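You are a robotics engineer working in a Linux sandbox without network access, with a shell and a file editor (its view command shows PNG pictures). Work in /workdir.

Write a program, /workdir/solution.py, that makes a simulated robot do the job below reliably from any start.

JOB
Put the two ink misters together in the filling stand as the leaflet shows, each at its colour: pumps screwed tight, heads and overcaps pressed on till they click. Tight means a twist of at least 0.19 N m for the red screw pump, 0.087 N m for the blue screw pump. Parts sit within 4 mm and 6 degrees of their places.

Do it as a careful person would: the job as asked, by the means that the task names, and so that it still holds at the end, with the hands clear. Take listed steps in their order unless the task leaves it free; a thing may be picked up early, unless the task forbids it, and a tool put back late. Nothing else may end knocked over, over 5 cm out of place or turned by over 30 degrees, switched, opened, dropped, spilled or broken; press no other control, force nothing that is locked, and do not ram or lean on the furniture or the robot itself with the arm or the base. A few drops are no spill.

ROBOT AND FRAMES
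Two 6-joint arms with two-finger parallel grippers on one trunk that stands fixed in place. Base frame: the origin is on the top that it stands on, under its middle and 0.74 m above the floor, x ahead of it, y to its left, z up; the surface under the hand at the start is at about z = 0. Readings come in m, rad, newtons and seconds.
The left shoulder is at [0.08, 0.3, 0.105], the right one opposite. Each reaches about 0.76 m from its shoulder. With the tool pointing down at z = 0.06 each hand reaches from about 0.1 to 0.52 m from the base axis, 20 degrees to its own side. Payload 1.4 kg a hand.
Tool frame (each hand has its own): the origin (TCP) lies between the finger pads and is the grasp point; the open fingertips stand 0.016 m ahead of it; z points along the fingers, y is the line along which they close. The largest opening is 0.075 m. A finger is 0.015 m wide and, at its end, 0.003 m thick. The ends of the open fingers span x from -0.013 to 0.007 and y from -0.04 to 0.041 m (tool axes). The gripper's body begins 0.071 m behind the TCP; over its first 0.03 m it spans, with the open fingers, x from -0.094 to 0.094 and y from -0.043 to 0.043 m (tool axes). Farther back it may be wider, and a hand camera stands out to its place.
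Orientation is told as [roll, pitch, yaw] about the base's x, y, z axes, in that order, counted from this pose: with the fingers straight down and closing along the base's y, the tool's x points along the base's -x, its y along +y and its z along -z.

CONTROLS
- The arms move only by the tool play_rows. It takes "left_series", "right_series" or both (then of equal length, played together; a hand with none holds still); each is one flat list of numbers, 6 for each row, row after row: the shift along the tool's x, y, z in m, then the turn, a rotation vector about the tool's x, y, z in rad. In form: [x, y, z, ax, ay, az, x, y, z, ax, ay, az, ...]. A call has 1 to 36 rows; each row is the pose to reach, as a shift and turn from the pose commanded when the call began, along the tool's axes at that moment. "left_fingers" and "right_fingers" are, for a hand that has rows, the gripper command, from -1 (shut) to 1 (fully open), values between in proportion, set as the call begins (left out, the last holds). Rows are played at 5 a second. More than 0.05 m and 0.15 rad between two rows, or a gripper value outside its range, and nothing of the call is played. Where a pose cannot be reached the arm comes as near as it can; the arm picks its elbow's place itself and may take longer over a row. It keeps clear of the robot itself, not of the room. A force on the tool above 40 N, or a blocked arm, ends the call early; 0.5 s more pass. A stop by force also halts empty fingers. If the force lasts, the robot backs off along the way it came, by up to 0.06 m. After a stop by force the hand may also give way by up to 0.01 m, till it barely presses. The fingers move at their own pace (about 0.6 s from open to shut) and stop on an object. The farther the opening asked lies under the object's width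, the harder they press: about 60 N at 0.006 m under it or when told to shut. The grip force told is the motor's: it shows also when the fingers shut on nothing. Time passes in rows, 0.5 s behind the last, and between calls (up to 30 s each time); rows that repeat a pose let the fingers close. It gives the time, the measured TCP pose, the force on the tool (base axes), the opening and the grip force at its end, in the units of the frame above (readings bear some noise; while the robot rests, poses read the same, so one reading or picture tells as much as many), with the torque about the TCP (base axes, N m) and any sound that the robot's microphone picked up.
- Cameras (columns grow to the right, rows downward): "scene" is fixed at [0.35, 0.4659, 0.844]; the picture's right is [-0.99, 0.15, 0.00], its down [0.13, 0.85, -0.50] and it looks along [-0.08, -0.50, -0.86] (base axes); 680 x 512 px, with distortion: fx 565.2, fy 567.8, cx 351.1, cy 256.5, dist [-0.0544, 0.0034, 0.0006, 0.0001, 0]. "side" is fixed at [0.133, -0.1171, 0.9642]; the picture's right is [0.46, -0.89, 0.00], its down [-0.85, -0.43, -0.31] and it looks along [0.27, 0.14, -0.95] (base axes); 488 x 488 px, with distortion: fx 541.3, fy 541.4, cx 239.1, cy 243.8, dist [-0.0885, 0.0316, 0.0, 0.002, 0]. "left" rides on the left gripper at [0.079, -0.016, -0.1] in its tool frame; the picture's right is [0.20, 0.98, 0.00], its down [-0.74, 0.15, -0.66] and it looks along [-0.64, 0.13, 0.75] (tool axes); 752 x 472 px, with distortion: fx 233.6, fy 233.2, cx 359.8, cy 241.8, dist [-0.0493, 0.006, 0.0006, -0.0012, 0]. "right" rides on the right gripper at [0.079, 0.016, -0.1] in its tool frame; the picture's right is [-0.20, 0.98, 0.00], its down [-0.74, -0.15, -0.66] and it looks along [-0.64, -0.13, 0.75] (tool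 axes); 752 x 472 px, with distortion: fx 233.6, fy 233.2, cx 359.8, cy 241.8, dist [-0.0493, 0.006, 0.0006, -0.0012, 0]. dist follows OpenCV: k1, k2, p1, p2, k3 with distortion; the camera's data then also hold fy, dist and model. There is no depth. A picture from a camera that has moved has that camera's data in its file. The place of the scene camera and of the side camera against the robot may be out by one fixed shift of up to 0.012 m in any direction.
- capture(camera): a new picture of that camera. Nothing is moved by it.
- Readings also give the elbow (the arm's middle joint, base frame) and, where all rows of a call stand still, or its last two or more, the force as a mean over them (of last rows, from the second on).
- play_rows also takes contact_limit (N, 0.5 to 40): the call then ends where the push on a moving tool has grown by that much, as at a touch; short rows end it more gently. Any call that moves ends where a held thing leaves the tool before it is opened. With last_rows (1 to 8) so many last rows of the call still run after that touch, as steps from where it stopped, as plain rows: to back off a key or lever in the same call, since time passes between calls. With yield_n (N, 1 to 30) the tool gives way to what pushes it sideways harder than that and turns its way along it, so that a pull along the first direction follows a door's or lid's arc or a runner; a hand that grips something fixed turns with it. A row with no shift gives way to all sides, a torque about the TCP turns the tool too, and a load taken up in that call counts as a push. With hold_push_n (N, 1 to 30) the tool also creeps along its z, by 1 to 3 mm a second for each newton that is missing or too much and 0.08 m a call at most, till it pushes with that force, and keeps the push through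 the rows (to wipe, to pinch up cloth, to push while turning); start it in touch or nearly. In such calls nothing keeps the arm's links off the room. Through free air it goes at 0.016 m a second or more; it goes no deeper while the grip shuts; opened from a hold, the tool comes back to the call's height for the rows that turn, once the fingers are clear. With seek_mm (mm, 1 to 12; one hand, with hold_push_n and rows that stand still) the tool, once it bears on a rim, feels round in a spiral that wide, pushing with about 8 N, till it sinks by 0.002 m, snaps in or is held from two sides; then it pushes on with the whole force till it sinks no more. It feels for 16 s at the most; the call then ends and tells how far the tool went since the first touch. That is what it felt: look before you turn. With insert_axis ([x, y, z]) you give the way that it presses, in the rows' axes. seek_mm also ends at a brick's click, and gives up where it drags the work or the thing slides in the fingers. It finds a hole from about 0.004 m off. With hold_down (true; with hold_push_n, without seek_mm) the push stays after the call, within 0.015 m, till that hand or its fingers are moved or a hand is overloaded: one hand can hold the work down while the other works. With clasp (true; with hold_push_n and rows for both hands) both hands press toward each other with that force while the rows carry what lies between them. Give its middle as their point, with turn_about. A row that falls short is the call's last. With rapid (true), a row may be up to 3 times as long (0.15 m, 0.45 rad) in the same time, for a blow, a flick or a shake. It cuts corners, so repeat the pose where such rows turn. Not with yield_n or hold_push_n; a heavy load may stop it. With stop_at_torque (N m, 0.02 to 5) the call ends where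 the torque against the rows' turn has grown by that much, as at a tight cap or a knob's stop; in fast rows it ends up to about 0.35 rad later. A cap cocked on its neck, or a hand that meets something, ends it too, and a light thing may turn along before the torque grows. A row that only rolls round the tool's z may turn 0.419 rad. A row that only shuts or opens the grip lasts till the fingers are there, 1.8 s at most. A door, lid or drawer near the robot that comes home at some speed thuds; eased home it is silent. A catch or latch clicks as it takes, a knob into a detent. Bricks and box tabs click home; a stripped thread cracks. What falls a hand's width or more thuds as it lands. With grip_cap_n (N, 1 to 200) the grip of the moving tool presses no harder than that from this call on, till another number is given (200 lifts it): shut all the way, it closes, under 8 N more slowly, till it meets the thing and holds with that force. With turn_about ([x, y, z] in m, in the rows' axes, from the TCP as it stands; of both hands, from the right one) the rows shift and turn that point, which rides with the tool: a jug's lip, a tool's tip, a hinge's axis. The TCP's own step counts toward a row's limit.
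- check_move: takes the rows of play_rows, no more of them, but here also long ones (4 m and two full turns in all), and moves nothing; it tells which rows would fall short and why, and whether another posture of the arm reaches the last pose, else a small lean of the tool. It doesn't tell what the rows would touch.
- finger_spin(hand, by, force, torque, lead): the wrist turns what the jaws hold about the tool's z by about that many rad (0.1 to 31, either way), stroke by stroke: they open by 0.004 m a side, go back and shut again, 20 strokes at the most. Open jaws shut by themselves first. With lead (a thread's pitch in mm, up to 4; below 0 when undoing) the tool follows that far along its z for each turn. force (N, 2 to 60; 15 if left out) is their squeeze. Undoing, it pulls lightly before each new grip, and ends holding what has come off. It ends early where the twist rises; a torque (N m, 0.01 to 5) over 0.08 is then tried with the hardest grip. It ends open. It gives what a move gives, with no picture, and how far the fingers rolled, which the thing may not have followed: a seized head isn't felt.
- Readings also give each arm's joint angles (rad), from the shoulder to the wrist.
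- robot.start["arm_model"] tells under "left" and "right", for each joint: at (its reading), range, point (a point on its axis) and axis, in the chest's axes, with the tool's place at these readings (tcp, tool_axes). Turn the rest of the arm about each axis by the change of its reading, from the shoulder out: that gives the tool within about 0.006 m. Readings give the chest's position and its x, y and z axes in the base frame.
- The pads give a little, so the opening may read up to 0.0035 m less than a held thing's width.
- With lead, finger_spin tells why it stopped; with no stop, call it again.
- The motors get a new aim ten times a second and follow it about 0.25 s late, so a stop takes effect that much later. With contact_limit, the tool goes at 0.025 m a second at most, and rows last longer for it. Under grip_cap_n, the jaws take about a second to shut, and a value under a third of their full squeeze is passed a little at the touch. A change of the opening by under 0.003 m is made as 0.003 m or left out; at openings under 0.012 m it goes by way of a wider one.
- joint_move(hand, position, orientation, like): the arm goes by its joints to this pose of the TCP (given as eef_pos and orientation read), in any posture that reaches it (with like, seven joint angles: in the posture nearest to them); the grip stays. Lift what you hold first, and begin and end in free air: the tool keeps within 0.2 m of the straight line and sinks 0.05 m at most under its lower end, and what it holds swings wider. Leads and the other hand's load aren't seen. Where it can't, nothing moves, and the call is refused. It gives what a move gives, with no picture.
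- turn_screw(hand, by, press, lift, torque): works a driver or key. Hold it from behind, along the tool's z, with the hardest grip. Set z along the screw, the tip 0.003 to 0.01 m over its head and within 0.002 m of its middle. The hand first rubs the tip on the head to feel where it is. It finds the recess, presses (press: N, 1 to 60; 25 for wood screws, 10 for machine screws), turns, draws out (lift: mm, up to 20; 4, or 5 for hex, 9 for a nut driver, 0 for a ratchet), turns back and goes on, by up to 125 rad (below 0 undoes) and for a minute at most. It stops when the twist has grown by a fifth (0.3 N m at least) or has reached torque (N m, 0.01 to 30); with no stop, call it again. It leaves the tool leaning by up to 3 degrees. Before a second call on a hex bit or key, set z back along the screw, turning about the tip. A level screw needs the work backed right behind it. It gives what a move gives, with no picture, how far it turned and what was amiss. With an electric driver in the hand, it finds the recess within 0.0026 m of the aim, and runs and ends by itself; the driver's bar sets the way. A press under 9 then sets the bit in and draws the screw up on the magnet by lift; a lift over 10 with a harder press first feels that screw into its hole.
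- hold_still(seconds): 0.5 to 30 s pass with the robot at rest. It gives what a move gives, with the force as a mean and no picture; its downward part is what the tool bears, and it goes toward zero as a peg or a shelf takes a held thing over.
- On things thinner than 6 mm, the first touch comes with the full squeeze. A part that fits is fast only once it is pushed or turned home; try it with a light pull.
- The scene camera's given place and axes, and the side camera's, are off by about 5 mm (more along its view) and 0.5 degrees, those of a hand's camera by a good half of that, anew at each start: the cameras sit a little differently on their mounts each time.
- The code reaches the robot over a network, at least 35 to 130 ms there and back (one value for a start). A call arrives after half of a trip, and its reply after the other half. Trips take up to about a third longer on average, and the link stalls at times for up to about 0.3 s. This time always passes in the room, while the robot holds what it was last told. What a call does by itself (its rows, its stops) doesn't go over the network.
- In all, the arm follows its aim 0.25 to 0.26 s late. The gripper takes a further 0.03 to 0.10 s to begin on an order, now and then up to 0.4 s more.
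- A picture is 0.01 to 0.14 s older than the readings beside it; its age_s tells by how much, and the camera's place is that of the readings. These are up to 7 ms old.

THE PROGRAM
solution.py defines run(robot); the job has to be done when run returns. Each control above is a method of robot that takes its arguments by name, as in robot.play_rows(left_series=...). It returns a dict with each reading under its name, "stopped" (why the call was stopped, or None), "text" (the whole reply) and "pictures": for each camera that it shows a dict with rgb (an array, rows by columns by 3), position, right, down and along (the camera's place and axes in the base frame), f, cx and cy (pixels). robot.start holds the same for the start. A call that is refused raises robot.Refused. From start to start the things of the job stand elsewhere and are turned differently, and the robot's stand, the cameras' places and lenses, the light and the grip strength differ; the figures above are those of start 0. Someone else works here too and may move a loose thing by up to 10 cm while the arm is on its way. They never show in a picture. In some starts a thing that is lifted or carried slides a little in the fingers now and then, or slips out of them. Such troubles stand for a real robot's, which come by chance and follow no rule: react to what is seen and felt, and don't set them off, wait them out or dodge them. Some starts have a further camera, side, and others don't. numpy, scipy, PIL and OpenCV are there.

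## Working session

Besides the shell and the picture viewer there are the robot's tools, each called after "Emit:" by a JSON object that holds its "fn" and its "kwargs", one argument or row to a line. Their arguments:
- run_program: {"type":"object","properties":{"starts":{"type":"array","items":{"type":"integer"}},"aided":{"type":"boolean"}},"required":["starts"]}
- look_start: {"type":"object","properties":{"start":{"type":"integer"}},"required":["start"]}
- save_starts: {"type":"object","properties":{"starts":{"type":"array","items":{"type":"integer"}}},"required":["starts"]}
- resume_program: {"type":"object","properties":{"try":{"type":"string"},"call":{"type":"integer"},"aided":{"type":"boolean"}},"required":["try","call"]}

Start 0 reads:
time_s: 0.0
left_eef_pos: [0.398, 0.2946, 0.1143]
left_orientation: [-0.012, 0.011, 0.005]
left_force: [-0.1, 0.8, -0.2]
left_moment: [0.0, -0.01, -0.02]
left_opening: 0.0752
left_grip_force: 0.0
left_joint angles: [0.009, 0.44, 0.0, 1.33, 1.382, 1.559, 0.014]
left_elbow: [0.192, 0.299, 0.3441]
right_eef_pos: [0.3986, -0.2945, 0.1217]
right_orientation: [0.013, 0.019, -0.005]
right_force: [0.2, -0.1, 0.0]
right_moment: [-0.03, -0.01, 0.04]
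right_opening: 0.0752
right_grip_force: 0.1
right_joint angles: [0.009, 0.454, 0.0, 1.285, 1.424, 1.559, 0.014]
right_elbow: [0.196, -0.299, 0.342]
chest position: [0.0002, -0.0001, 0.1052]
chest axes: [[1.0, 0.0, 0.0], [0.0, 1.0, 0.0], [0.0, 0.0, 1.0]]
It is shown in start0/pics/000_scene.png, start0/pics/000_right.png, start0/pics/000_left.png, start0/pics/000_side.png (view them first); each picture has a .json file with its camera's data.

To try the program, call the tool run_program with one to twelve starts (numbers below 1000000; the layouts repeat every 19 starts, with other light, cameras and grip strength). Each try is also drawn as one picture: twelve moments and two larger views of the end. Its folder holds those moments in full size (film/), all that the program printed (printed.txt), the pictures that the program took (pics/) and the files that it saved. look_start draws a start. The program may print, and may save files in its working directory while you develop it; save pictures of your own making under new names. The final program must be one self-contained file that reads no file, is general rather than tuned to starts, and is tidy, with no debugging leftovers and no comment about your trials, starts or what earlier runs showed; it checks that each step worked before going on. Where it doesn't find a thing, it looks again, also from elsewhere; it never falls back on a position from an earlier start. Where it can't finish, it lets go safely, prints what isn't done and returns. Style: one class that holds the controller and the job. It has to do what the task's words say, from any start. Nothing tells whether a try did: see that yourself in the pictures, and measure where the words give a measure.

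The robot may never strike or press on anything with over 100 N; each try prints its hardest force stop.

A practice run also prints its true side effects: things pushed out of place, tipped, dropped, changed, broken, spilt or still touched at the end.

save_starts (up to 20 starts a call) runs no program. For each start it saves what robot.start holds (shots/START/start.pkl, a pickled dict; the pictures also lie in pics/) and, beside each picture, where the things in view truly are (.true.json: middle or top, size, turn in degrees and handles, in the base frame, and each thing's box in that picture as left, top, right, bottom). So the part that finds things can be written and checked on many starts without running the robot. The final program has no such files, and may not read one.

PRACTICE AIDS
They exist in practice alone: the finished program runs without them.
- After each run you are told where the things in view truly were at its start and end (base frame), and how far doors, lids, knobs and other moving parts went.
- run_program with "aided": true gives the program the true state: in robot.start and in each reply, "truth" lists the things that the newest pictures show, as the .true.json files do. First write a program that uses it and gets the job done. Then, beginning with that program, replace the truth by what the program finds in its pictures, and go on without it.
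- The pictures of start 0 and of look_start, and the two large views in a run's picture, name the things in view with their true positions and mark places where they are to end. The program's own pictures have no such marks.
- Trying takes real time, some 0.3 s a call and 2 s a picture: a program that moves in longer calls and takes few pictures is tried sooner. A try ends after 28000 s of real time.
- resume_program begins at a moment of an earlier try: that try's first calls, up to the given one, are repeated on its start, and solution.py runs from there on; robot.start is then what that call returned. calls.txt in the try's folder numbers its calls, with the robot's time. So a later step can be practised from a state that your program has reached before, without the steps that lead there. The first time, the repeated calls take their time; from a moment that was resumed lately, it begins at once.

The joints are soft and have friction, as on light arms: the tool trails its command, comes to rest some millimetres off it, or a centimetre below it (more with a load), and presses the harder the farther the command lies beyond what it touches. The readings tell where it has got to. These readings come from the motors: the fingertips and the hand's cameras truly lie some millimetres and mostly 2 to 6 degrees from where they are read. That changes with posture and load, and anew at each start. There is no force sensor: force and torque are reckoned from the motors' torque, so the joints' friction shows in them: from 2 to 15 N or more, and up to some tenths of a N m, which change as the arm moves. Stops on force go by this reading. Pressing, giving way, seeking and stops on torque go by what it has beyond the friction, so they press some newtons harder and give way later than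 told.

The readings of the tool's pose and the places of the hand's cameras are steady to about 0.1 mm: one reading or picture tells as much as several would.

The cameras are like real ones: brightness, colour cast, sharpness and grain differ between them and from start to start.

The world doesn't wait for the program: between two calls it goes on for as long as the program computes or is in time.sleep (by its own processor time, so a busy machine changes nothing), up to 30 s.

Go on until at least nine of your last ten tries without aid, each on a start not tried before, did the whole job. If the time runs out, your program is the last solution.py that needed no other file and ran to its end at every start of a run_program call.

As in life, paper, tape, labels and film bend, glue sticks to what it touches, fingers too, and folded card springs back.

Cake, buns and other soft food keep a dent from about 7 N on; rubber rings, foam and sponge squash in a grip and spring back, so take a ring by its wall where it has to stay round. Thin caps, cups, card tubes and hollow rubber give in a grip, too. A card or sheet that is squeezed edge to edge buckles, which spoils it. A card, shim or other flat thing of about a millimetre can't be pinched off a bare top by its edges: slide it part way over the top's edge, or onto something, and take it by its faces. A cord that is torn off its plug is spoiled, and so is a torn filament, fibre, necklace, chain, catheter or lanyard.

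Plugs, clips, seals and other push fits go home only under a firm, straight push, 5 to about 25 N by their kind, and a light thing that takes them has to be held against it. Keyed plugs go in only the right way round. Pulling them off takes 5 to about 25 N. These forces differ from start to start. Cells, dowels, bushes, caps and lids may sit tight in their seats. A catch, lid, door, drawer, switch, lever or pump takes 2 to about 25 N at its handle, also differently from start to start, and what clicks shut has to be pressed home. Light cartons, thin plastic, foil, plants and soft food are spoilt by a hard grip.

```bash
cd /workdir; ls -laR . | head -50; for f in start0/pics/*.json; do echo $f; cat $f; echo; done; nproc; free -g; python3 -c "import numpy, scipy, cv2, PIL; print(numpy.__version__, scipy.__version__, cv2.__version__, PIL.__version__)"; python3 --version
```

```text
.:
total 16
drwxr-xr-x  4 agent agent 4096 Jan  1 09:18 .
drwxr-xr-x 22 root  root  4096 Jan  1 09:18 ..
drwxr-xr-x  2 agent agent 4096 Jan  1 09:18 pics
drwxr-xr-x  3 agent agent 4096 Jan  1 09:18 start0

./pics:
total 8
drwxr-xr-x 2 agent agent 4096 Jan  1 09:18 .
drwxr-xr-x 4 agent agent 4096 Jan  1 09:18 ..

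./start0:
total 12
drwxr-xr-x 3 agent agent 4096 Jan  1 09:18 .
drwxr-xr-x 4 agent agent 4096 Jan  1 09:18 ..
drwxr-xr-x 2 agent agent 4096 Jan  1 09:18 pics

./start0/pics:
total 1880
drwxr-xr-x 2 agent agent   4096 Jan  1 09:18 .
drwxr-xr-x 3 agent agent   4096 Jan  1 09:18 ..
-rw-r--r-- 1 agent agent    275 Jan  1  1970 000_left.json
-rw-r--r-- 1 agent agent 482095 Jan  1  1970 000_left.png
-rw-r--r-- 1 agent agent    277 Jan  1  1970 000_right.json
-rw-r--r-- 1 agent agent 432446 Jan  1  1970 000_right.png
-rw-r--r-- 1 agent agent    272 Jan  1  1970 000_scene.json
-rw-r--r-- 1 agent agent 592850 Jan  1  1970 000_scene.png
-rw-r--r-- 1 agent agent    270 Jan  1  1970 000_side.json
-rw-r--r-- 1 agent agent 385934 Jan  1  1970 000_side.png
start0/pics/000_left.json
{"position": [0.3202, 0.2788, 0.2146], "right": [-0.2089, 0.9779, -0.01], "down": [0.7457, 0.1659, 0.6453], "along": [0.6327, 0.1273, -0.7638], "f": 233.6, "cx": 359.8, "cy": 241.8, "fy": 233.2, "dist": [-0.0493, 0.006, 0.0006, -0.0012, 0], "model": "radial", "age_s": 0.027}
start0/pics/000_right.json
{"position": [0.3217, -0.2789, 0.2238], "right": [0.2079, 0.9781, 0.0071], "down": [0.7512, -0.1643, 0.6394], "along": [0.6266, -0.1275, -0.7688], "f": 233.6, "cx": 359.8, "cy": 241.8, "fy": 233.2, "dist": [-0.0493, 0.006, 0.0006, -0.0012, 0], "model": "radial", "age_s": 0.02}
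start0/pics/000_scene.json
{"position": [0.35, 0.4659, 0.844], "right": [-0.9884, 0.1522, 0.0], "down": [0.1314, 0.8537, -0.504], "along": [-0.0767, -0.4981, -0.8637], "f": 565.2, "cx": 351.1, "cy": 256.5, "fy": 567.8, "dist": [-0.0544, 0.0034, 0.0006, 0.0001, 0], "model": "radial", "age_s": 0.026}
start0/pics/000_side.json
{"position": [0.133, -0.1171, 0.9642], "right": [0.455, -0.8905, 0.0], "down": [-0.8477, -0.4331, -0.3064], "along": [0.2728, 0.1394, -0.9519], "f": 541.3, "cx": 239.1, "cy": 243.8, "fy": 541.4, "dist": [-0.0885, 0.0316, 0.0, 0.002, 0], "model": "radial", "age_s": 0.05}
2
               total        used        free      shared  buff/cache   available
Mem:               3           0           3           0           0           3
Swap:              0           0           0
2.3.5 1.16.1 4.12.0 12.3.0
Python 3.13.15
```

View /workdir/start0/pics/000_scene.png

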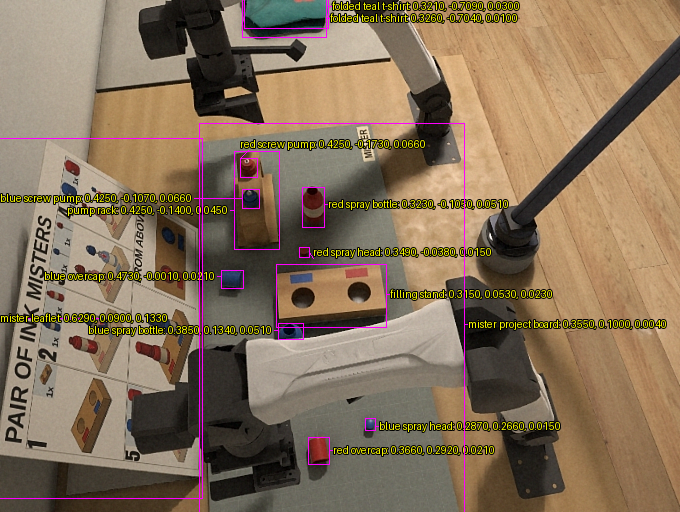

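View /workdir/start0/pics/000_right.png

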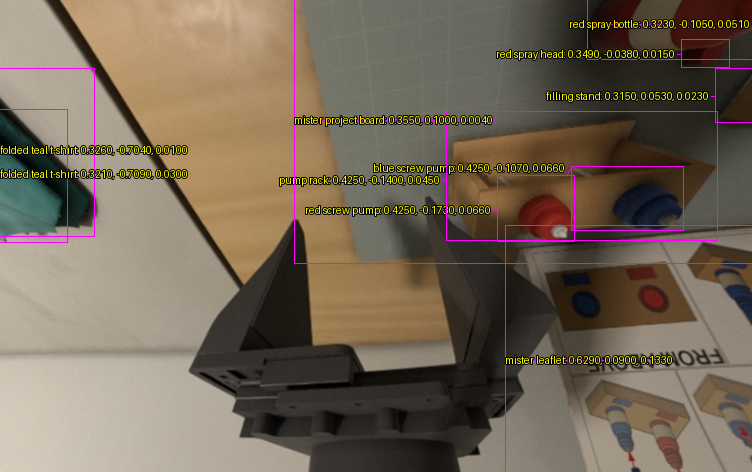

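View /workdir/start0/pics/000_left.png

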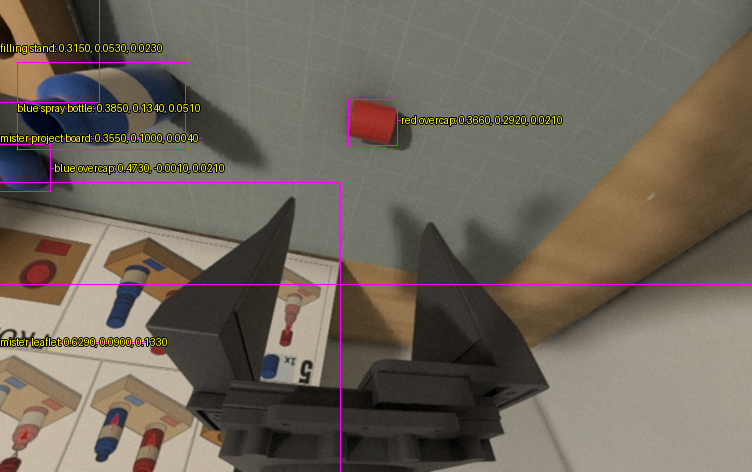

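View /workdir/start0/pics/000_side.png

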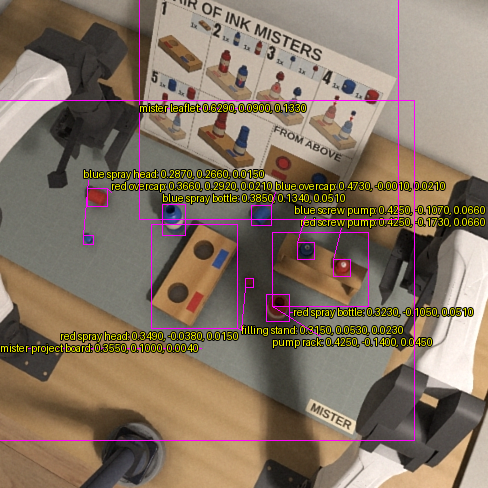

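Emit:
{"fn": "save_starts", "kwargs": {
  "starts": [0,1,2,3,4,5,6,7,8,9,10,11,12,13,14,15,16,17,18]
}}

```text
shots/0: start.pkl, pics/000_scene.true.json, pics/000_right.true.json, pics/000_left.true.json, pics/000_side.true.json
shots/1: start.pkl, pics/000_scene.true.json, pics/000_right.true.json, pics/000_left.true.json, pics/000_side.true.json
shots/2: start.pkl, pics/000_scene.true.json, pics/000_right.true.json, pics/000_left.true.json, pics/000_side.true.json
shots/3: start.pkl, pics/000_scene.true.json, pics/000_right.true.json, pics/000_left.true.json, pics/000_side.true.json
shots/4: start.pkl, pics/000_scene.true.json, pics/000_right.true.json, pics/000_left.true.json, pics/000_side.true.json
shots/5: start.pkl, pics/000_scene.true.json, pics/000_right.true.json, pics/000_left.true.json, pics/000_side.true.json
shots/6: start.pkl, pics/000_scene.true.json, pics/000_right.true.json, pics/000_left.true.json, pics/000_side.true.json
shots/7: start.pkl, pics/000_scene.true.json, pics/000_right.true.json, pics/000_left.true.json, pics/000_side.true.json
shots/8: start.pkl, pics/000_scene.true.json, pics/000_right.true.json, pics/000_left.true.json, pics/000_side.true.json
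shots/9: start.pkl, pics/000_scene.true.json, pics/000_right.true.json, pics/000_left.true.json, pics/000_side.true.json
shots/10: start.pkl, pics/000_scene.true.json, pics/000_right.true.json, pics/000_left.true.json, pics/000_side.true.json
shots/11: start.pkl, pics/000_scene.true.json, pics/000_right.true.json, pics/000_left.true.json, pics/000_side.true.json
shots/12: start.pkl, pics/000_scene.true.json, pics/000_right.true.json, pics/000_left.true.json, pics/000_side.true.json
shots/13: start.pkl, pics/000_scene.true.json, pics/000_right.true.json, pics/000_left.true.json, pics/000_side.true.json
shots/14: start.pkl, pics/000_scene.true.json, pics/000_right.true.json, pics/000_left.true.json, pics/000_side.true.json
shots/15: start.pkl, pics/000_scene.true.json, pics/000_right.true.json, pics/000_left.true.json, pics/000_side.true.json
shots/16: start.pkl, pics/000_scene.true.json, pics/000_right.true.json, pics/000_left.true.json, pics/000_side.true.json
shots/17: start.pkl, pics/000_scene.true.json, pics/000_right.true.json, pics/000_left.true.json, pics/000_side.true.json
shots/18: start.pkl, pics/000_scene.true.json, pics/000_right.true.json, pics/000_left.true.json, pics/000_side.true.json
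```

```bash
cd /workdir; ls -R shots/0 shots/1; cat shots/0/pics/000_scene.true.json; python3 -c "
import pickle
d=pickle.load(open('shots/0/start.pkl','rb'))
for k,v in d.items():
    if k=='pictures':
        for c,p in v.items(): print(c,{a:(b if a!='rgb' else b.shape) for a,b in p.items()})
    else: print(k,repr(v))
"
```

```text
shots/0:
pics
start.pkl

shots/0/pics:
000_left.json
000_left.png
000_left.true.json
000_right.json
000_right.png
000_right.true.json
000_scene.json
000_scene.png
000_scene.true.json
000_side.json
000_side.png
000_side.true.json

shots/1:
pics
start.pkl

shots/1/pics:
000_left.json
000_left.png
000_left.true.json
000_right.json
000_right.png
000_right.true.json
000_scene.json
000_scene.png
000_scene.true.json
000_side.json
000_side.png
000_side.true.json
{"time_s": 0.0, "things": [{"name": "filling stand", "centre": [0.315, 0.053, 0.023], "size": [0.17, 0.08, 0.03], "yaw": -2.0, "tilt": 0, "foot_top_z": [0.008, 0.038], "box": [276, 264, 386, 327]}, {"name": "red spray bottle", "centre": [0.323, -0.105, 0.051], "size": [0.035, 0.035, 0.086], "yaw": 79.0, "tilt": 0, "foot_top_z": [0.008, 0.094], "box": [302, 187, 324, 227]}, {"name": "blue spray bottle", "centre": [0.385, 0.134, 0.051], "size": [0.035, 0.035, 0.086], "yaw": -104.0, "tilt": 0, "foot_top_z": [0.008, 0.094], "box": [278, 323, 303, 339]}, {"name": "red screw pump", "centre": [0.425, -0.173, 0.066], "size": [0.027, 0.027, 0.093], "yaw": -90.0, "tilt": 0, "foot_top_z": [0.019, 0.112], "box": [240, 158, 257, 177]}, {"name": "red spray head", "centre": [0.349, -0.038, 0.015], "size": [0.014, 0.014, 0.013], "yaw": -115.0, "tilt": 0, "foot_top_z": [0.008, 0.021], "box": [299, 247, 309, 257]}, {"name": "red overcap", "centre": [0.366, 0.292, 0.021], "size": [0.026, 0.026, 0.031], "yaw":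 -88.0, "tilt": 90, "foot_top_z": [0.008, 0.034], "box": [308, 437, 329, 464]}, {"name": "blue screw pump", "centre": [0.425, -0.107, 0.066], "size": [0.027, 0.027, 0.093], "yaw": -90.0, "tilt": 0, "foot_top_z": [0.019, 0.112], "box": [242, 189, 259, 208]}, {"name": "blue spray head", "centre": [0.287, 0.266, 0.015], "size": [0.014, 0.014, 0.013], "yaw": 109.0, "tilt": 0, "foot_top_z": [0.008, 0.021], "box": [365, 418, 375, 430]}, {"name": "blue overcap", "centre": [0.473, -0.001, 0.021], "size": [0.026, 0.026, 0.031], "yaw": 166.0, "tilt": 90, "foot_top_z": [0.008, 0.034], "box": [221, 270, 243, 288]}, {"name": "pump rack", "centre": [0.425, -0.14, 0.045], "size": [0.15, 0.07, 0.074], "yaw": -90.0, "tilt": 0, "foot_top_z": [0.008, 0.082], "box": [234, 151, 279, 249]}, {"name": "mister project board", "centre": [0.355, 0.1, 0.004], "size": [0.84, 0.34, 0.008], "yaw": -90.0, "tilt": 0, "foot_top_z": [0.0, 0.008], "box": [199, 123, 464, 529]}, {"name": "mister leaflet", "centre": [0.629, 0.09, 0.133], "size": [0.42, 0.193, 0.265], "yaw": -91.0, "tilt": 0, "foot_top_z": [0.0, 0.265], "box": [-5, 138, 202, 498]}, {"name": "folded teal t-shirt", "centre": [0.326, -0.704, 0.01], "size": [0.18, 0.199, 0.02], "yaw": -91.0, "tilt": 0, "foot_top_z": [-0.002, 0.022], "box": [242, -2, 326, 37]}, {"name": "folded teal t-shirt", "centre": [0.321, -0.709, 0.03], "size": [0.18, 0.199, 0.02], "yaw": -89.0, "tilt": 0, "foot_top_z": [0.018, 0.043], "box": [244, -17, 328, 28]}]}stopped None
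text 'time_s: 0.0\nleft_eef_pos: [0.398, 0.2946, 0.1143]\nleft_orientation: [-0.012, 0.011, 0.005]\nleft_force: [-0.1, 0.8, -0.2]\nleft_moment: [0.0, -0.01, -0.02]\nleft_opening: 0.0752\nleft_grip_force: 0.0\nleft_joint angles: [0.009, 0.44, 0.0, 1.33, 1.382, 1.559, 0.014]\nleft_elbow: [0.192, 0.299, 0.3441]\nright_eef_pos: [0.3986, -0.2945, 0.1217]\nright_orientation: [0.013, 0.019, -0.005]\nright_force: [0.2, -0.1, 0.0]\nright_moment: [-0.03, -0.01, 0.04]\nright_opening: 0.0752\nright_grip_force: 0.1\nright_joint angles: [0.009, 0.454, 0.0, 1.285, 1.424, 1.559, 0.014]\nright_elbow: [0.196, -0.299, 0.342]\nchest position: [0.0002, -0.0001, 0.1052]\nchest axes: [[1.0, 0.0, 0.0], [0.0, 1.0, 0.0], [0.0, 0.0, 1.0]]'
time_s 0.0
left_eef_pos [0.398, 0.2946, 0.1143]
left_orientation [-0.012, 0.011, 0.005]
left_force [-0.1, 0.8, -0.2]
left_moment [0.0, -0.01, -0.02]
left_opening 0.0752
left_grip_force 0.0
left_joint angles [0.009, 0.44, 0.0, 1.33, 1.382, 1.559, 0.014]
left_elbow [0.192, 0.299, 0.3441]
right_eef_pos [0.3986, -0.2945, 0.1217]
right_orientation [0.013, 0.019, -0.005]
right_force [0.2, -0.1, 0.0]
right_moment [-0.03, -0.01, 0.04]
right_opening 0.0752
right_grip_force 0.1
right_joint angles [0.009, 0.454, 0.0, 1.285, 1.424, 1.559, 0.014]
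right_elbow [0.196, -0.299, 0.342]
chest position [0.0002, -0.0001, 0.1052]
chest axes [[1.0, 0.0, 0.0], [0.0, 1.0, 0.0], [0.0, 0.0, 1.0]]
scene {'position': array([0.35  , 0.4659, 0.844 ]), 'right': array([-0.9884,  0.1522,  0.    ]), 'down': array([ 0.1314,  0.8537, -0.504 ]), 'along': array([-0.0767, -0.4981, -0.8637]), 'f': 565.2, 'cx': 351.1, 'cy': 256.5, 'fy': 567.8, 'dist': array([-0.0544,  0.0034,  0.0006,  0.0001,  0.    ]), 'model': 'radial', 'age_s': 0.026, 'rgb': (512, 680, 3)}
right {'position': array([ 0.3217, -0.2789,  0.2238]), 'right': array([0.2079, 0.9781, 0.0071]), 'down': array([ 0.7512, -0.1643,  0.6394]), 'along': array([ 0.6266, -0.1275, -0.7688]), 'f': 233.6, 'cx': 359.8, 'cy': 241.8, 'fy': 233.2, 'dist': array([-0.0493,  0.006 ,  0.0006, -0.0012,  0.    ]), 'model': 'radial', 'age_s': 0.02, 'rgb': (472, 752, 3)}
left {'position': array([0.3202, 0.2788, 0.2146]), 'right': array([-0.2089,  0.9779, -0.01  ]), 'down': array([0.7457, 0.1659, 0.6453]), 'along': array([ 0.6327,  0.1273, -0.7638]), 'f': 233.6, 'cx': 359.8, 'cy': 241.8, 'fy': 233.2, 'dist': array([-0.0493,  0.006 ,  0.0006, -0.0012,  0.    ]), 'model': 'radial', 'age_s': 0.027, 'rgb': (472, 752, 3)}
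side {'position': array([ 0.133 , -0.1171,  0.9642]), 'right': array([ 0.455 , -0.8905,  0.    ]), 'down': array([-0.8477, -0.4331, -0.3064]), 'along': array([ 0.2728,  0.1394, -0.9519]), 'f': 541.3, 'cx': 239.1, 'cy': 243.8, 'fy': 541.4, 'dist': array([-0.0885,  0.0316,  0.    ,  0.002 ,  0.    ]), 'model': 'radial', 'age_s': 0.05, 'rgb': (488, 488, 3)}
arm_model {'left': {'at': [0.0082, 0.44017, 0.0, 1.32977, 1.3823, 1.5584, 0.01344], 'range': [[-2.58309, 3.01942], [-1.53589, 2.05949], [0.0, 0.0], [0.03491, 3.05433], [-1.53589, 1.53589], [0.03491, 3.10669], [-2.05949, 2.05949]], 'point': [[0.06, 0.3, -0.0409], [0.08, 0.2998, 0.0], [0.08, 0.2998, 0.0], [0.1925, 0.2989, 0.2389], [0.4445, 0.2968, 0.2492], [0.4832, 0.2965, 0.1748], [0.4433, 0.2964, 0.1399]], 'axis': [[0.0, 0.0, -1.0], [0.0082, 1.0, 0.0], [0.0, 0.0, 0.0], [0.0082, 1.0, 0.0], [0.0082, 1.0, 0.0], [0.9999, -0.0082, -0.0107], [0.0108, 0.0122, 0.9999]], 'slides': [False, False, False, False, False, False, False], 'tcp': [0.3979, 0.2946, 0.0094], 'tool_axes': [[-0.9999, -0.0052, 0.0109], [-0.0053, 0.9999, -0.0122], [-0.0108, -0.0122, -0.9999]]}, 'right': {'at': [0.0082, 0.45309, 0.0, 1.28386, 1.42384, 1.55823, 0.01414], 'range': [[-2.58309, 3.01942], [-1.53589, 2.05949], [0.0, 0.0], [0.03491, 3.05433], [-1.53589, 1.53589], [0.03491, 3.10669], [-2.05949, 2.05949]], 'point': [[0.06, -0.3, -0.0409], [0.08, -0.2998, 0.0], [0.08, -0.2998, 0.0], [0.1956, -0.2989, 0.2374], [0.4471, -0.2968, 0.256], [0.4852, -0.2965, 0.1813], [0.445, -0.2964, 0.1468]], 'axis': [[0.0, 0.0, 1.0], [-0.0082, 1.0, 0.0], [0.0, 0.0, 0.0], [-0.0082, 1.0, 0.0], [-0.0082, 1.0, 0.0], [-0.9998, -0.0082, 0.0192], [-0.0193, 0.0124, -0.9997]], 'slides': [False, False, False, False, False, False, False], 'tcp': [0.3985, -0.2945, 0.0167], 'tool_axes': [[-0.9998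, 0.006, 0.0194], [0.0062, 0.9999, 0.0123], [-0.0193, 0.0124, -0.9997]]}}
```

```bash
cd /workdir; python3 -c "
import json,glob,os
for s in range(19):
    things={}
    for c in ['scene','side','left','right']:
        f=f'shots/{s}/pics/000_{c}.true.json'
        if os.path.exists(f):
            for t in json.load(open(f))['things']:
                things.setdefault(t['name'],t)
    print('---',s, [c for c in ['scene','side'] if os.path.exists(f'shots/{s}/pics/000_{c}.png')])
    for n,t in sorted(things.items()):
        print('  ',n,t['centre'],t['size'],t['yaw'],t['tilt'],t['foot_top_z'], {k:v for k,v in t.items() if k not in ('name','centre','size','yaw','tilt','foot_top_z','box')} or '')
"
```

```text
--- 0 ['scene', 'side']
   blue overcap [0.473, -0.001, 0.021] [0.026, 0.026, 0.031] 166.0 90 [0.008, 0.034] 
   blue screw pump [0.425, -0.107, 0.066] [0.027, 0.027, 0.093] -90.0 0 [0.019, 0.112] 
   blue spray bottle [0.385, 0.134, 0.051] [0.035, 0.035, 0.086] -104.0 0 [0.008, 0.094] 
   blue spray head [0.287, 0.266, 0.015] [0.014, 0.014, 0.013] 109.0 0 [0.008, 0.021] 
   filling stand [0.315, 0.053, 0.023] [0.17, 0.08, 0.03] -2.0 0 [0.008, 0.038] 
   folded teal t-shirt [0.326, -0.704, 0.01] [0.18, 0.199, 0.02] -91.0 0 [-0.002, 0.022] 
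   mister leaflet [0.629, 0.09, 0.133] [0.42, 0.193, 0.265] -91.0 0 [0.0, 0.265] 
   mister project board [0.355, 0.1, 0.004] [0.84, 0.34, 0.008] -90.0 0 [0.0, 0.008] 
   pump rack [0.425, -0.14, 0.045] [0.15, 0.07, 0.074] -90.0 0 [0.008, 0.082] 
   red overcap [0.366, 0.292, 0.021] [0.026, 0.026, 0.031] -88.0 90 [0.008, 0.034] 
   red screw pump [0.425, -0.173, 0.066] [0.027, 0.027, 0.093] -90.0 0 [0.019, 0.112] 
   red spray bottle [0.323, -0.105, 0.051] [0.035, 0.035, 0.086] 79.0 0 [0.008, 0.094] 
   red spray head [0.349, -0.038, 0.015] [0.014, 0.014, 0.013] -115.0 0 [0.008, 0.021] 
--- 1 ['scene', 'side']
   blue overcap [0.456, -0.041, 0.021] [0.026, 0.026, 0.031] 136.0 90 [0.008, 0.034] 
   blue screw pump [0.425, -0.157, 0.066] [0.027, 0.027, 0.093] -90.0 0 [0.019, 0.112] 
   blue spray bottle [0.459, 0.044, 0.051] [0.035, 0.035, 0.086] -99.0 0 [0.008, 0.094] 
   blue spray head [0.38, 0.203, 0.015] [0.014, 0.014, 0.013] 24.0 0 [0.008, 0.021] 
   filling stand [0.327, 0.037, 0.023] [0.17, 0.08, 0.03] 106.0 0 [0.008, 0.038] 
   mister leaflet [0.625, 0.05, 0.133] [0.42, 0.193, 0.265] -90.0 0 [0.0, 0.265] 
   mister project board [0.355, 0.05, 0.004] [0.84, 0.34, 0.008] -90.0 0 [0.0, 0.008] 
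   pump rack [0.425, -0.19, 0.045] [0.15, 0.07, 0.074] -90.0 0 [0.008, 0.082] 
   red overcap [0.366, 0.247, 0.021] [0.026, 0.026, 0.031] 118.0 90 [0.008, 0.034] 
   red screw pump [0.425, -0.223, 0.066] [0.027, 0.027, 0.093] -90.0 0 [0.019, 0.112] 
   red spray bottle [0.474, -0.098, 0.051] [0.035, 0.035, 0.086] 9.0 0 [0.008, 0.094] 
   red spray head [0.305, -0.118, 0.015] [0.014, 0.014, 0.013] -69.0 0 [0.008, 0.021] 
--- 2 ['scene', 'side']
   blue overcap [0.455, 0.02, 0.024] [0.026, 0.026, 0.031] -90.0 0 [0.008, 0.039] 
   blue screw pump [0.425, -0.107, 0.066] [0.027, 0.027, 0.093] -90.0 0 [0.019, 0.112] 
   blue spray bottle [0.35, 0.264, 0.051] [0.035, 0.035, 0.086] 82.0 0 [0.008, 0.094] 
   blue spray head [0.289, 0.206, 0.015] [0.014, 0.014, 0.013] 41.0 0 [0.008, 0.021] 
   filling stand [0.291, 0.074, 0.023] [0.17, 0.08, 0.03] 150.0 0 [0.008, 0.038] 
   folded teal t-shirt [0.326, -0.704, 0.01] [0.18, 0.199, 0.02] -91.0 0 [-0.002, 0.022] 
   mister leaflet [0.625, 0.1, 0.133] [0.42, 0.193, 0.265] -90.0 0 [0.0, 0.265] 
   mister project board [0.355, 0.1, 0.004] [0.84, 0.34, 0.008] -90.0 0 [0.0, 0.008] 
   pump rack [0.425, -0.14, 0.045] [0.15, 0.07, 0.074] -90.0 0 [0.008, 0.082] 
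   red overcap [0.367, 0.323, 0.021] [0.026, 0.026, 0.031] 123.0 90 [0.008, 0.034] 
   red screw pump [0.425, -0.173, 0.066] [0.027, 0.027, 0.093] -90.0 0 [0.019, 0.112] 
   red spray bottle [0.455, 0.09, 0.051] [0.035, 0.035, 0.086] -100.0 0 [0.008, 0.094] 
   red spray head [0.282, -0.033, 0.015] [0.014, 0.014, 0.013] -62.0 0 [0.008, 0.021] 
--- 3 ['scene', 'side']
   blue overcap [0.397, -0.045, 0.021] [0.026, 0.026, 0.031] 1.0 90 [0.008, 0.034] 
   blue screw pump [0.425, -0.207, 0.066] [0.027, 0.027, 0.093] -90.0 0 [0.019, 0.112] 
   blue spray bottle [0.393, 0.195, 0.051] [0.035, 0.035, 0.086] 165.0 0 [0.008, 0.094] 
   blue spray head [0.33, 0.112, 0.015] [0.014, 0.014, 0.013] -114.0 0 [0.008, 0.021] 
   filling stand [0.295, -0.027, 0.023] [0.17, 0.08, 0.03] 88.0 0 [0.008, 0.038] 
   mister leaflet [0.625, 0.0, 0.133] [0.42, 0.193, 0.265] -90.0 0 [0.0, 0.265] 
   mister project board [0.355, 0.0, 0.004] [0.84, 0.34, 0.008] -90.0 0 [0.0, 0.008] 
   pump rack [0.425, -0.24, 0.045] [0.15, 0.07, 0.074] -90.0 0 [0.008, 0.082] 
   red overcap [0.335, 0.2, 0.024] [0.026, 0.026, 0.031] -90.0 0 [0.008, 0.039] 
   red screw pump [0.425, -0.273, 0.066] [0.027, 0.027, 0.093] -90.0 0 [0.019, 0.112] 
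   red spray bottle [0.452, 0.161, 0.051] [0.035, 0.035, 0.086] -93.0 0 [0.008, 0.094] 
   red spray head [0.294, -0.166, 0.015] [0.014, 0.014, 0.013] -176.0 0 [0.008, 0.021] 
--- 4 ['scene', 'side']
   blue overcap [0.367, 0.0, 0.021] [0.026, 0.026, 0.031] -53.0 90 [0.008, 0.034] 
   blue screw pump [0.375, -0.107, 0.066] [0.027, 0.027, 0.093] -90.0 0 [0.019, 0.112] 
   blue spray bottle [0.333, 0.106, 0.051] [0.035, 0.035, 0.086] 1.0 0 [0.008, 0.094] 
   blue spray head [0.283, 0.248, 0.015] [0.014, 0.014, 0.013] -70.0 0 [0.008, 0.021] 
   filling stand [0.275, 0.1, 0.023] [0.17, 0.08, 0.03] -90.0 0 [0.008, 0.038] 
   folded teal t-shirt [0.276, -0.704, 0.01] [0.18, 0.199, 0.02] -91.0 0 [-0.002, 0.022] 
   mister leaflet [0.575, 0.1, 0.133] [0.42, 0.193, 0.265] -90.0 0 [0.0, 0.265] 
   mister project board [0.305, 0.1, 0.004] [0.84, 0.34, 0.008] -90.0 0 [0.0, 0.008] 
   pump rack [0.375, -0.14, 0.045] [0.15, 0.07, 0.074] -90.0 0 [0.008, 0.082] 
   red overcap [0.331, 0.306, 0.021] [0.026, 0.026, 0.031] -93.0 90 [0.008, 0.034] 
   red screw pump [0.375, -0.173, 0.066] [0.027, 0.027, 0.093] -90.0 0 [0.019, 0.112] 
   red spray bottle [0.401, 0.299, 0.051] [0.035, 0.035, 0.086] -66.0 0 [0.008, 0.094] 
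   red spray head [0.258, -0.068, 0.015] [0.014, 0.014, 0.013] 2.0 0 [0.008, 0.021] 
--- 5 ['scene', 'side']
   blue overcap [0.405, -0.09, 0.021] [0.026, 0.026, 0.031] 176.0 90 [0.008, 0.034] 
   blue screw pump [0.413, -0.197, 0.066] [0.027, 0.027, 0.093] -90.0 0 [0.019, 0.112] 
   blue spray bottle [0.446, 0.169, 0.051] [0.035, 0.035, 0.086] -132.0 0 [0.008, 0.094] 
   blue spray head [0.28, 0.157, 0.015] [0.014, 0.014, 0.013] 14.0 0 [0.008, 0.021] 
   filling stand [0.327, 0.043, 0.023] [0.17, 0.08, 0.03] 150.0 0 [0.008, 0.038] 
   mister leaflet [0.628, 0.012, 0.133] [0.42, 0.193, 0.265] -91.0 0 [0.0, 0.265] 
   mister project board [0.343, 0.01, 0.004] [0.84, 0.34, 0.008] -90.0 0 [0.0, 0.008] 
   pump rack [0.413, -0.23, 0.045] [0.15, 0.07, 0.074] -90.0 0 [0.008, 0.082] 
   red overcap [0.355, 0.173, 0.021] [0.026, 0.026, 0.031] -1.0 90 [0.008, 0.034] 
   red screw pump [0.41, -0.266, 0.066] [0.027, 0.027, 0.093] -85.0 0 [0.019, 0.112] 
   red spray bottle [0.308, 0.205, 0.051] [0.035, 0.035, 0.086] -89.0 0 [0.008, 0.094] 
   red spray head [0.374, -0.13, 0.015] [0.014, 0.014, 0.013] -52.0 0 [0.008, 0.021] 
--- 6 ['scene', 'side']
   blue overcap [0.389, -0.054, 0.021] [0.026, 0.026, 0.031] 5.0 90 [0.008, 0.034] 
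   blue screw pump [0.425, -0.207, 0.066] [0.027, 0.027, 0.093] -90.0 0 [0.019, 0.112] 
   blue spray bottle [0.399, 0.195, 0.051] [0.035, 0.035, 0.086] -1.0 0 [0.008, 0.094] 
   blue spray head [0.338, 0.115, 0.015] [0.014, 0.014, 0.013] 17.0 0 [0.008, 0.021] 
   filling stand [0.325, 0.0, 0.023] [0.17, 0.08, 0.03] -90.0 0 [0.008, 0.038] 
   mister leaflet [0.629, 0.02, 0.133] [0.42, 0.193, 0.265] -89.0 0 [0.0, 0.265] 
   mister project board [0.355, 0.0, 0.004] [0.84, 0.34, 0.008] -90.0 0 [0.0, 0.008] 
   pump rack [0.425, -0.24, 0.045] [0.15, 0.07, 0.074] -90.0 0 [0.008, 0.082] 
   red overcap [0.319, 0.176, 0.021] [0.026, 0.026, 0.031] -30.0 90 [0.008, 0.034] 
   red screw pump [0.425, -0.273, 0.066] [0.027, 0.027, 0.093] -90.0 0 [0.019, 0.112] 
   red spray bottle [0.46, 0.023, 0.051] [0.035, 0.035, 0.086] -136.0 0 [0.008, 0.094] 
   red spray head [0.301, -0.163, 0.015] [0.014, 0.014, 0.013] -24.0 0 [0.008, 0.021] 
--- 7 ['scene', 'side']
   blue overcap [0.481, -0.041, 0.021] [0.026, 0.026, 0.031] 166.0 90 [0.008, 0.034] 
   blue screw pump [0.425, -0.207, 0.066] [0.027, 0.027, 0.093] -90.0 0 [0.019, 0.112] 
   blue spray bottle [0.381, -0.02, 0.051] [0.035, 0.035, 0.086] -155.0 0 [0.008, 0.094] 
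   blue spray head [0.325, 0.13, 0.015] [0.014, 0.014, 0.013] -90.0 0 [0.008, 0.021] 
   filling stand [0.282, 0.013, 0.023] [0.17, 0.08, 0.03] 76.0 0 [0.008, 0.038] 
   mister leaflet [0.625, 0.0, 0.133] [0.42, 0.193, 0.265] -90.0 0 [0.0, 0.265] 
   mister project board [0.355, 0.0, 0.004] [0.84, 0.34, 0.008] -90.0 0 [0.0, 0.008] 
   pump rack [0.425, -0.24, 0.045] [0.15, 0.07, 0.074] -90.0 0 [0.008, 0.082] 
   red overcap [0.285, 0.179, 0.021] [0.026, 0.026, 0.031] -167.0 90 [0.008, 0.034] 
   red screw pump [0.425, -0.273, 0.066] [0.027, 0.027, 0.093] -90.0 0 [0.019, 0.112] 
   red spray bottle [0.383, 0.049, 0.051] [0.035, 0.035, 0.086] 1.0 0 [0.008, 0.094] 
   red spray head [0.281, -0.13, 0.015] [0.014, 0.014, 0.013] -114.0 0 [0.008, 0.021] 
--- 8 ['scene', 'side']
   blue overcap [0.462, -0.088, 0.021] [0.026, 0.026, 0.031] 82.0 90 [0.008, 0.034] 
   blue screw pump [0.414, -0.196, 0.066] [0.027, 0.027, 0.093] -90.0 0 [0.019, 0.112] 
   blue spray bottle [0.389, 0.215, 0.051] [0.035, 0.035, 0.086] -108.0 0 [0.008, 0.094] 
   blue spray head [0.355, 0.156, 0.015] [0.014, 0.014, 0.013] -60.0 0 [0.008, 0.021] 
   filling stand [0.378, 0.035, 0.023] [0.17, 0.08, 0.03] 136.0 0 [0.008, 0.038] 
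   mister leaflet [0.625, 0.0, 0.133] [0.42, 0.193, 0.265] -90.0 0 [0.0, 0.265] 
   mister project board [0.345, 0.011, 0.004] [0.84, 0.34, 0.008] -90.0 0 [0.0, 0.008] 
   pump rack [0.414, -0.229, 0.045] [0.15, 0.07, 0.074] -90.0 0 [0.008, 0.082] 
   red overcap [0.326, 0.211, 0.024] [0.026, 0.026, 0.031] -90.0 0 [0.008, 0.039] 
   red screw pump [0.412, -0.262, 0.066] [0.027, 0.027, 0.093] -86.0 0 [0.019, 0.112] 
   red spray bottle [0.27, -0.188, 0.051] [0.035, 0.035, 0.086] 120.0 0 [0.008, 0.094] 
   red spray head [0.317, -0.119, 0.015] [0.014, 0.014, 0.013] -94.0 0 [0.008, 0.021] 
--- 9 ['scene', 'side']
   blue overcap [0.439, 0.02, 0.021] [0.026, 0.026, 0.031] 102.0 90 [0.008, 0.034] 
   blue screw pump [0.408, -0.113, 0.066] [0.027, 0.027, 0.093] -91.0 0 [0.019, 0.112] 
   blue spray bottle [0.307, 0.303, 0.051] [0.035, 0.035, 0.086] -154.0 0 [0.008, 0.094] 
   blue spray head [0.378, 0.162, 0.015] [0.014, 0.014, 0.013] 37.0 0 [0.008, 0.021] 
   filling stand [0.313, 0.097, 0.023] [0.17, 0.08, 0.03] -91.0 0 [0.008, 0.038] 
   folded teal t-shirt [0.326, -0.704, 0.01] [0.18, 0.199, 0.02] -91.0 0 [-0.002, 0.022] 
   mister leaflet [0.625, 0.1, 0.133] [0.42, 0.193, 0.265] -90.0 0 [0.0, 0.265] 
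   mister project board [0.343, 0.096, 0.004] [0.84, 0.34, 0.008] -91.0 0 [0.0, 0.008] 
   pump rack [0.408, -0.146, 0.045] [0.15, 0.07, 0.074] -91.0 0 [0.008, 0.082] 
   red overcap [0.37, 0.279, 0.021] [0.026, 0.026, 0.031] 38.0 90 [0.008, 0.034] 
   red screw pump [0.407, -0.179, 0.066] [0.027, 0.027, 0.093] -91.0 0 [0.019, 0.112] 
   red spray bottle [0.391, 0.104, 0.051] [0.035, 0.035, 0.086] 129.0 0 [0.008, 0.094] 
   red spray head [0.363, -0.009, 0.015] [0.014, 0.014, 0.013] 111.0 0 [0.008, 0.021] 
--- 10 ['scene', 'side']
   blue overcap [0.406, 0.041, 0.021] [0.026, 0.026, 0.031] 153.0 90 [0.008, 0.034] 
   blue screw pump [0.425, -0.107, 0.066] [0.027, 0.027, 0.093] -90.0 0 [0.019, 0.112] 
   blue spray bottle [0.353, 0.249, 0.051] [0.035, 0.035, 0.086] -33.0 0 [0.008, 0.094] 
   blue spray head [0.284, 0.234, 0.015] [0.014, 0.014, 0.013] -177.0 0 [0.008, 0.021] 
   filling stand [0.284, 0.056, 0.023] [0.17, 0.08, 0.03] 180.0 0 [0.008, 0.038] 
   folded teal t-shirt [0.326, -0.704, 0.01] [0.18, 0.199, 0.02] -91.0 0 [-0.002, 0.022] 
   mister leaflet [0.625, 0.1, 0.133] [0.42, 0.193, 0.265] -90.0 0 [0.0, 0.265] 
   mister project board [0.355, 0.1, 0.004] [0.84, 0.34, 0.008] -90.0 0 [0.0, 0.008] 
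   pump rack [0.425, -0.14, 0.045] [0.15, 0.07, 0.074] -90.0 0 [0.008, 0.082] 
   red overcap [0.381, 0.304, 0.021] [0.026, 0.026, 0.031] -34.0 90 [0.008, 0.034] 
   red screw pump [0.425, -0.173, 0.066] [0.027, 0.027, 0.093] -90.0 0 [0.019, 0.112] 
   red spray bottle [0.463, 0.097, 0.051] [0.035, 0.035, 0.086] -146.0 0 [0.008, 0.094] 
   red spray head [0.337, -0.016, 0.015] [0.014, 0.014, 0.013] -5.0 0 [0.008, 0.021] 
--- 11 ['scene', 'side']
   blue overcap [0.357, -0.097, 0.021] [0.026, 0.026, 0.031] -59.0 90 [0.008, 0.034] 
   blue screw pump [0.364, -0.259, 0.066] [0.027, 0.027, 0.093] -91.0 0 [0.019, 0.112] 
   blue spray bottle [0.395, 0.1, 0.051] [0.035, 0.035, 0.086] -74.0 0 [0.008, 0.094] 
   blue spray head [0.317, -0.022, 0.015] [0.014, 0.014, 0.013] -88.0 0 [0.008, 0.021] 
   filling stand [0.267, -0.051, 0.023] [0.17, 0.08, 0.03] -91.0 0 [0.008, 0.038] 
   mister leaflet [0.581, -0.05, 0.133] [0.42, 0.193, 0.265] -89.0 0 [0.0, 0.265] 
   mister project board [0.297, -0.051, 0.004] [0.84, 0.34, 0.008] -91.0 0 [0.0, 0.008] 
   pump rack [0.364, -0.292, 0.045] [0.15, 0.07, 0.074] -91.0 0 [0.008, 0.082] 
   red overcap [0.312, 0.134, 0.021] [0.026, 0.026, 0.031] -29.0 90 [0.008, 0.034] 
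   red screw pump [0.363, -0.325, 0.066] [0.027, 0.027, 0.093] -91.0 0 [0.019, 0.112] 
   red spray bottle [0.418, -0.02, 0.051] [0.035, 0.035, 0.086] -4.0 0 [0.008, 0.094] 
   red spray head [0.263, -0.236, 0.015] [0.014, 0.014, 0.013] 25.0 0 [0.008, 0.021] 
--- 12 ['scene', 'side']
   blue overcap [0.432, 0.016, 0.021] [0.026, 0.026, 0.031] 178.0 90 [0.008, 0.034] 
   blue screw pump [0.425, -0.057, 0.066] [0.027, 0.027, 0.093] -90.0 0 [0.019, 0.112] 
   blue spray bottle [0.415, 0.356, 0.051] [0.035, 0.035, 0.086] 101.0 0 [0.008, 0.094] 
   blue spray head [0.345, 0.201, 0.015] [0.014, 0.014, 0.013] -63.0 0 [0.008, 0.021] 
   filling stand [0.294, 0.094, 0.023] [0.17, 0.08, 0.03] -20.0 0 [0.008, 0.038] 
   folded teal t-shirt [0.326, -0.654, 0.01] [0.18, 0.199, 0.02] -91.0 0 [-0.002, 0.022] 
   mister leaflet [0.625, 0.15, 0.133] [0.42, 0.193, 0.265] -90.0 0 [0.0, 0.265] 
   mister project board [0.355, 0.15, 0.004] [0.84, 0.34, 0.008] -90.0 0 [0.0, 0.008] 
   pump rack [0.425, -0.09, 0.045] [0.15, 0.07, 0.074] -90.0 0 [0.008, 0.082] 
   red overcap [0.348, 0.306, 0.021] [0.026, 0.026, 0.031] -67.0 90 [0.008, 0.034] 
   red screw pump [0.425, -0.123, 0.066] [0.027, 0.027, 0.093] -90.0 0 [0.019, 0.112] 
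   red spray bottle [0.439, 0.13, 0.051] [0.035, 0.035, 0.086] -59.0 0 [0.008, 0.094] 
   red spray head [0.346, -0.001, 0.015] [0.014, 0.014, 0.013] -10.0 0 [0.008, 0.021] 
--- 13 ['scene', 'side']
   blue overcap [0.379, -0.051, 0.021] [0.026, 0.026, 0.031] -85.0 90 [0.008, 0.034] 
   blue screw pump [0.425, -0.207, 0.066] [0.027, 0.027, 0.093] -90.0 0 [0.019, 0.112] 
   blue spray bottle [0.411, 0.187, 0.051] [0.035, 0.035, 0.086] 114.0 0 [0.008, 0.094] 
   blue spray head [0.29, 0.14, 0.015] [0.014, 0.014, 0.013] 35.0 0 [0.008, 0.021] 
   filling stand [0.325, 0.0, 0.023] [0.17, 0.08, 0.03] -90.0 0 [0.008, 0.038] 
   mister leaflet [0.632, 0.06, 0.133] [0.42, 0.193, 0.265] -90.0 0 [0.0, 0.265] 
   mister project board [0.355, 0.0, 0.004] [0.84, 0.34, 0.008] -90.0 0 [0.0, 0.008] 
   pump rack [0.425, -0.24, 0.045] [0.15, 0.07, 0.074] -90.0 0 [0.008, 0.082] 
   red overcap [0.331, 0.185, 0.021] [0.026, 0.026, 0.031] -92.0 90 [0.008, 0.034] 
   red screw pump [0.425, -0.273, 0.066] [0.027, 0.027, 0.093] -90.0 0 [0.019, 0.112] 
   red spray bottle [0.411, 0.027, 0.051] [0.035, 0.035, 0.086] 167.0 0 [0.008, 0.094] 
   red spray head [0.362, -0.131, 0.015] [0.014, 0.014, 0.013] -5.0 0 [0.008, 0.021] 
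--- 14 ['scene', 'side']
   blue overcap [0.392, -0.076, 0.021] [0.026, 0.026, 0.031] -6.0 90 [0.008, 0.034] 
   blue screw pump [0.375, -0.157, 0.066] [0.027, 0.027, 0.093] -90.0 0 [0.019, 0.112] 
   blue spray bottle [0.423, 0.203, 0.051] [0.035, 0.035, 0.086] 156.0 0 [0.008, 0.094] 
   blue spray head [0.309, 0.207, 0.015] [0.014, 0.014, 0.013] -62.0 0 [0.008, 0.021] 
   filling stand [0.242, 0.02, 0.023] [0.17, 0.08, 0.03] 88.0 0 [0.008, 0.038] 
   mister leaflet [0.575, 0.05, 0.133] [0.42, 0.193, 0.265] -90.0 0 [0.0, 0.265] 
   mister project board [0.305, 0.05, 0.004] [0.84, 0.34, 0.008] -90.0 0 [0.0, 0.008] 
   pump rack [0.375, -0.19, 0.045] [0.15, 0.07, 0.074] -90.0 0 [0.008, 0.082] 
   red overcap [0.304, 0.265, 0.021] [0.026, 0.026, 0.031] -5.0 90 [0.008, 0.034] 
   red screw pump [0.375, -0.223, 0.066] [0.027, 0.027, 0.093] -90.0 0 [0.019, 0.112] 
   red spray bottle [0.243, 0.262, 0.051] [0.035, 0.035, 0.086] 116.0 0 [0.008, 0.094] 
   red spray head [0.244, -0.128, 0.015] [0.014, 0.014, 0.013] 93.0 0 [0.008, 0.021] 
--- 15 ['scene', 'side']
   blue overcap [0.467, -0.074, 0.021] [0.026, 0.026, 0.031] 84.0 90 [0.008, 0.034] 
   blue screw pump [0.425, -0.207, 0.066] [0.027, 0.027, 0.093] -90.0 0 [0.019, 0.112] 
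   blue spray bottle [0.378, 0.177, 0.051] [0.035, 0.035, 0.086] 146.0 0 [0.008, 0.094] 
   blue spray head [0.304, 0.107, 0.015] [0.014, 0.014, 0.013] -134.0 0 [0.008, 0.021] 
   filling stand [0.325, 0.0, 0.023] [0.17, 0.08, 0.03] -90.0 0 [0.008, 0.038] 
   mister leaflet [0.625, 0.0, 0.133] [0.42, 0.193, 0.265] -90.0 0 [0.0, 0.265] 
   mister project board [0.355, 0.0, 0.004] [0.84, 0.34, 0.008] -90.0 0 [0.0, 0.008] 
   pump rack [0.425, -0.24, 0.045] [0.15, 0.07, 0.074] -90.0 0 [0.008, 0.082] 
   red overcap [0.335, 0.2, 0.024] [0.026, 0.026, 0.031] -90.0 0 [0.008, 0.039] 
   red screw pump [0.425, -0.273, 0.066] [0.027, 0.027, 0.093] -90.0 0 [0.019, 0.112] 
   red spray bottle [0.455, -0.01, 0.051] [0.035, 0.035, 0.086] -104.0 0 [0.008, 0.094] 
   red spray head [0.344, -0.14, 0.015] [0.014, 0.014, 0.013] 100.0 0 [0.008, 0.021] 
--- 16 ['scene', 'side']
   blue overcap [0.377, 0.029, 0.021] [0.026, 0.026, 0.031] 132.0 90 [0.008, 0.034] 
   blue screw pump [0.361, -0.122, 0.066] [0.027, 0.027, 0.093] -90.0 0 [0.019, 0.112] 
   blue spray bottle [0.369, 0.194, 0.051] [0.035, 0.035, 0.086] -146.0 0 [0.008, 0.094] 
   blue spray head [0.293, 0.221, 0.015] [0.014, 0.014, 0.013] -98.0 0 [0.008, 0.021] 
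   filling stand [0.236, 0.049, 0.023] [0.17, 0.08, 0.03] -27.0 0 [0.008, 0.038] 
   folded teal t-shirt [0.276, -0.704, 0.01] [0.18, 0.199, 0.02] -91.0 0 [-0.002, 0.022] 
   mister leaflet [0.581, 0.108, 0.133] [0.42, 0.193, 0.265] -89.0 0 [0.0, 0.265] 
   mister project board [0.291, 0.084, 0.004] [0.84, 0.34, 0.008] -90.0 0 [0.0, 0.008] 
   pump rack [0.361, -0.155, 0.045] [0.15, 0.07, 0.074] -90.0 0 [0.008, 0.082] 
   red overcap [0.27, 0.284, 0.024] [0.026, 0.026, 0.031] -90.0 0 [0.008, 0.039] 
   red screw pump [0.361, -0.188, 0.066] [0.027, 0.027, 0.093] -90.0 0 [0.019, 0.112] 
   red spray bottle [0.297, 0.267, 0.051] [0.035, 0.035, 0.086] 71.0 0 [0.008, 0.094] 
   red spray head [0.232, -0.091, 0.015] [0.014, 0.014, 0.013] 46.0 0 [0.008, 0.021] 
--- 17 ['scene', 'side']
   blue overcap [0.353, -0.086, 0.021] [0.026, 0.026, 0.031] -178.0 90 [0.008, 0.034] 
   blue screw pump [0.375, -0.157, 0.066] [0.027, 0.027, 0.093] -90.0 0 [0.019, 0.112] 
   blue spray bottle [0.383, 0.02, 0.051] [0.035, 0.035, 0.086] -166.0 0 [0.008, 0.094] 
   blue spray head [0.275, 0.18, 0.015] [0.014, 0.014, 0.013] -90.0 0 [0.008, 0.021] 
   filling stand [0.255, 0.089, 0.023] [0.17, 0.08, 0.03] 176.0 0 [0.008, 0.038] 
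   mister leaflet [0.575, 0.05, 0.133] [0.42, 0.193, 0.265] -90.0 0 [0.0, 0.265] 
   mister project board [0.305, 0.05, 0.004] [0.84, 0.34, 0.008] -90.0 0 [0.0, 0.008] 
   pump rack [0.375, -0.19, 0.045] [0.15, 0.07, 0.074] -90.0 0 [0.008, 0.082] 
   red overcap [0.327, 0.215, 0.021] [0.026, 0.026, 0.031] 149.0 90 [0.008, 0.034] 
   red screw pump [0.375, -0.223, 0.066] [0.027, 0.027, 0.093] -90.0 0 [0.019, 0.112] 
   red spray bottle [0.423, 0.078, 0.051] [0.035, 0.035, 0.086] 14.0 0 [0.008, 0.094] 
   red spray head [0.268, -0.124, 0.015] [0.014, 0.014, 0.013] 155.0 0 [0.008, 0.021] 
--- 18 ['scene', 'side']
   blue overcap [0.394, -0.022, 0.021] [0.026, 0.026, 0.031] 43.0 90 [0.008, 0.034] 
   blue screw pump [0.425, -0.157, 0.066] [0.027, 0.027, 0.093] -90.0 0 [0.019, 0.112] 
   blue spray bottle [0.392, 0.031, 0.051] [0.035, 0.035, 0.086] -172.0 0 [0.008, 0.094] 
   blue spray head [0.33, 0.16, 0.015] [0.014, 0.014, 0.013] 116.0 0 [0.008, 0.021] 
   filling stand [0.325, 0.05, 0.023] [0.17, 0.08, 0.03] -90.0 0 [0.008, 0.038] 
   mister leaflet [0.625, 0.05, 0.133] [0.42, 0.193, 0.265] -90.0 0 [0.0, 0.265] 
   mister project board [0.355, 0.05, 0.004] [0.84, 0.34, 0.008] -90.0 0 [0.0, 0.008] 
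   pump rack [0.425, -0.19, 0.045] [0.15, 0.07, 0.074] -90.0 0 [0.008, 0.082] 
   red overcap [0.344, 0.205, 0.021] [0.026, 0.026, 0.031] -153.0 90 [0.008, 0.034] 
   red screw pump [0.425, -0.223, 0.066] [0.027, 0.027, 0.093] -90.0 0 [0.019, 0.112] 
   red spray bottle [0.391, 0.275, 0.051] [0.035, 0.035, 0.086] -30.0 0 [0.008, 0.094] 
   red spray head [0.348, -0.069, 0.015] [0.014, 0.014, 0.013] -94.0 0 [0.008, 0.021] 
```

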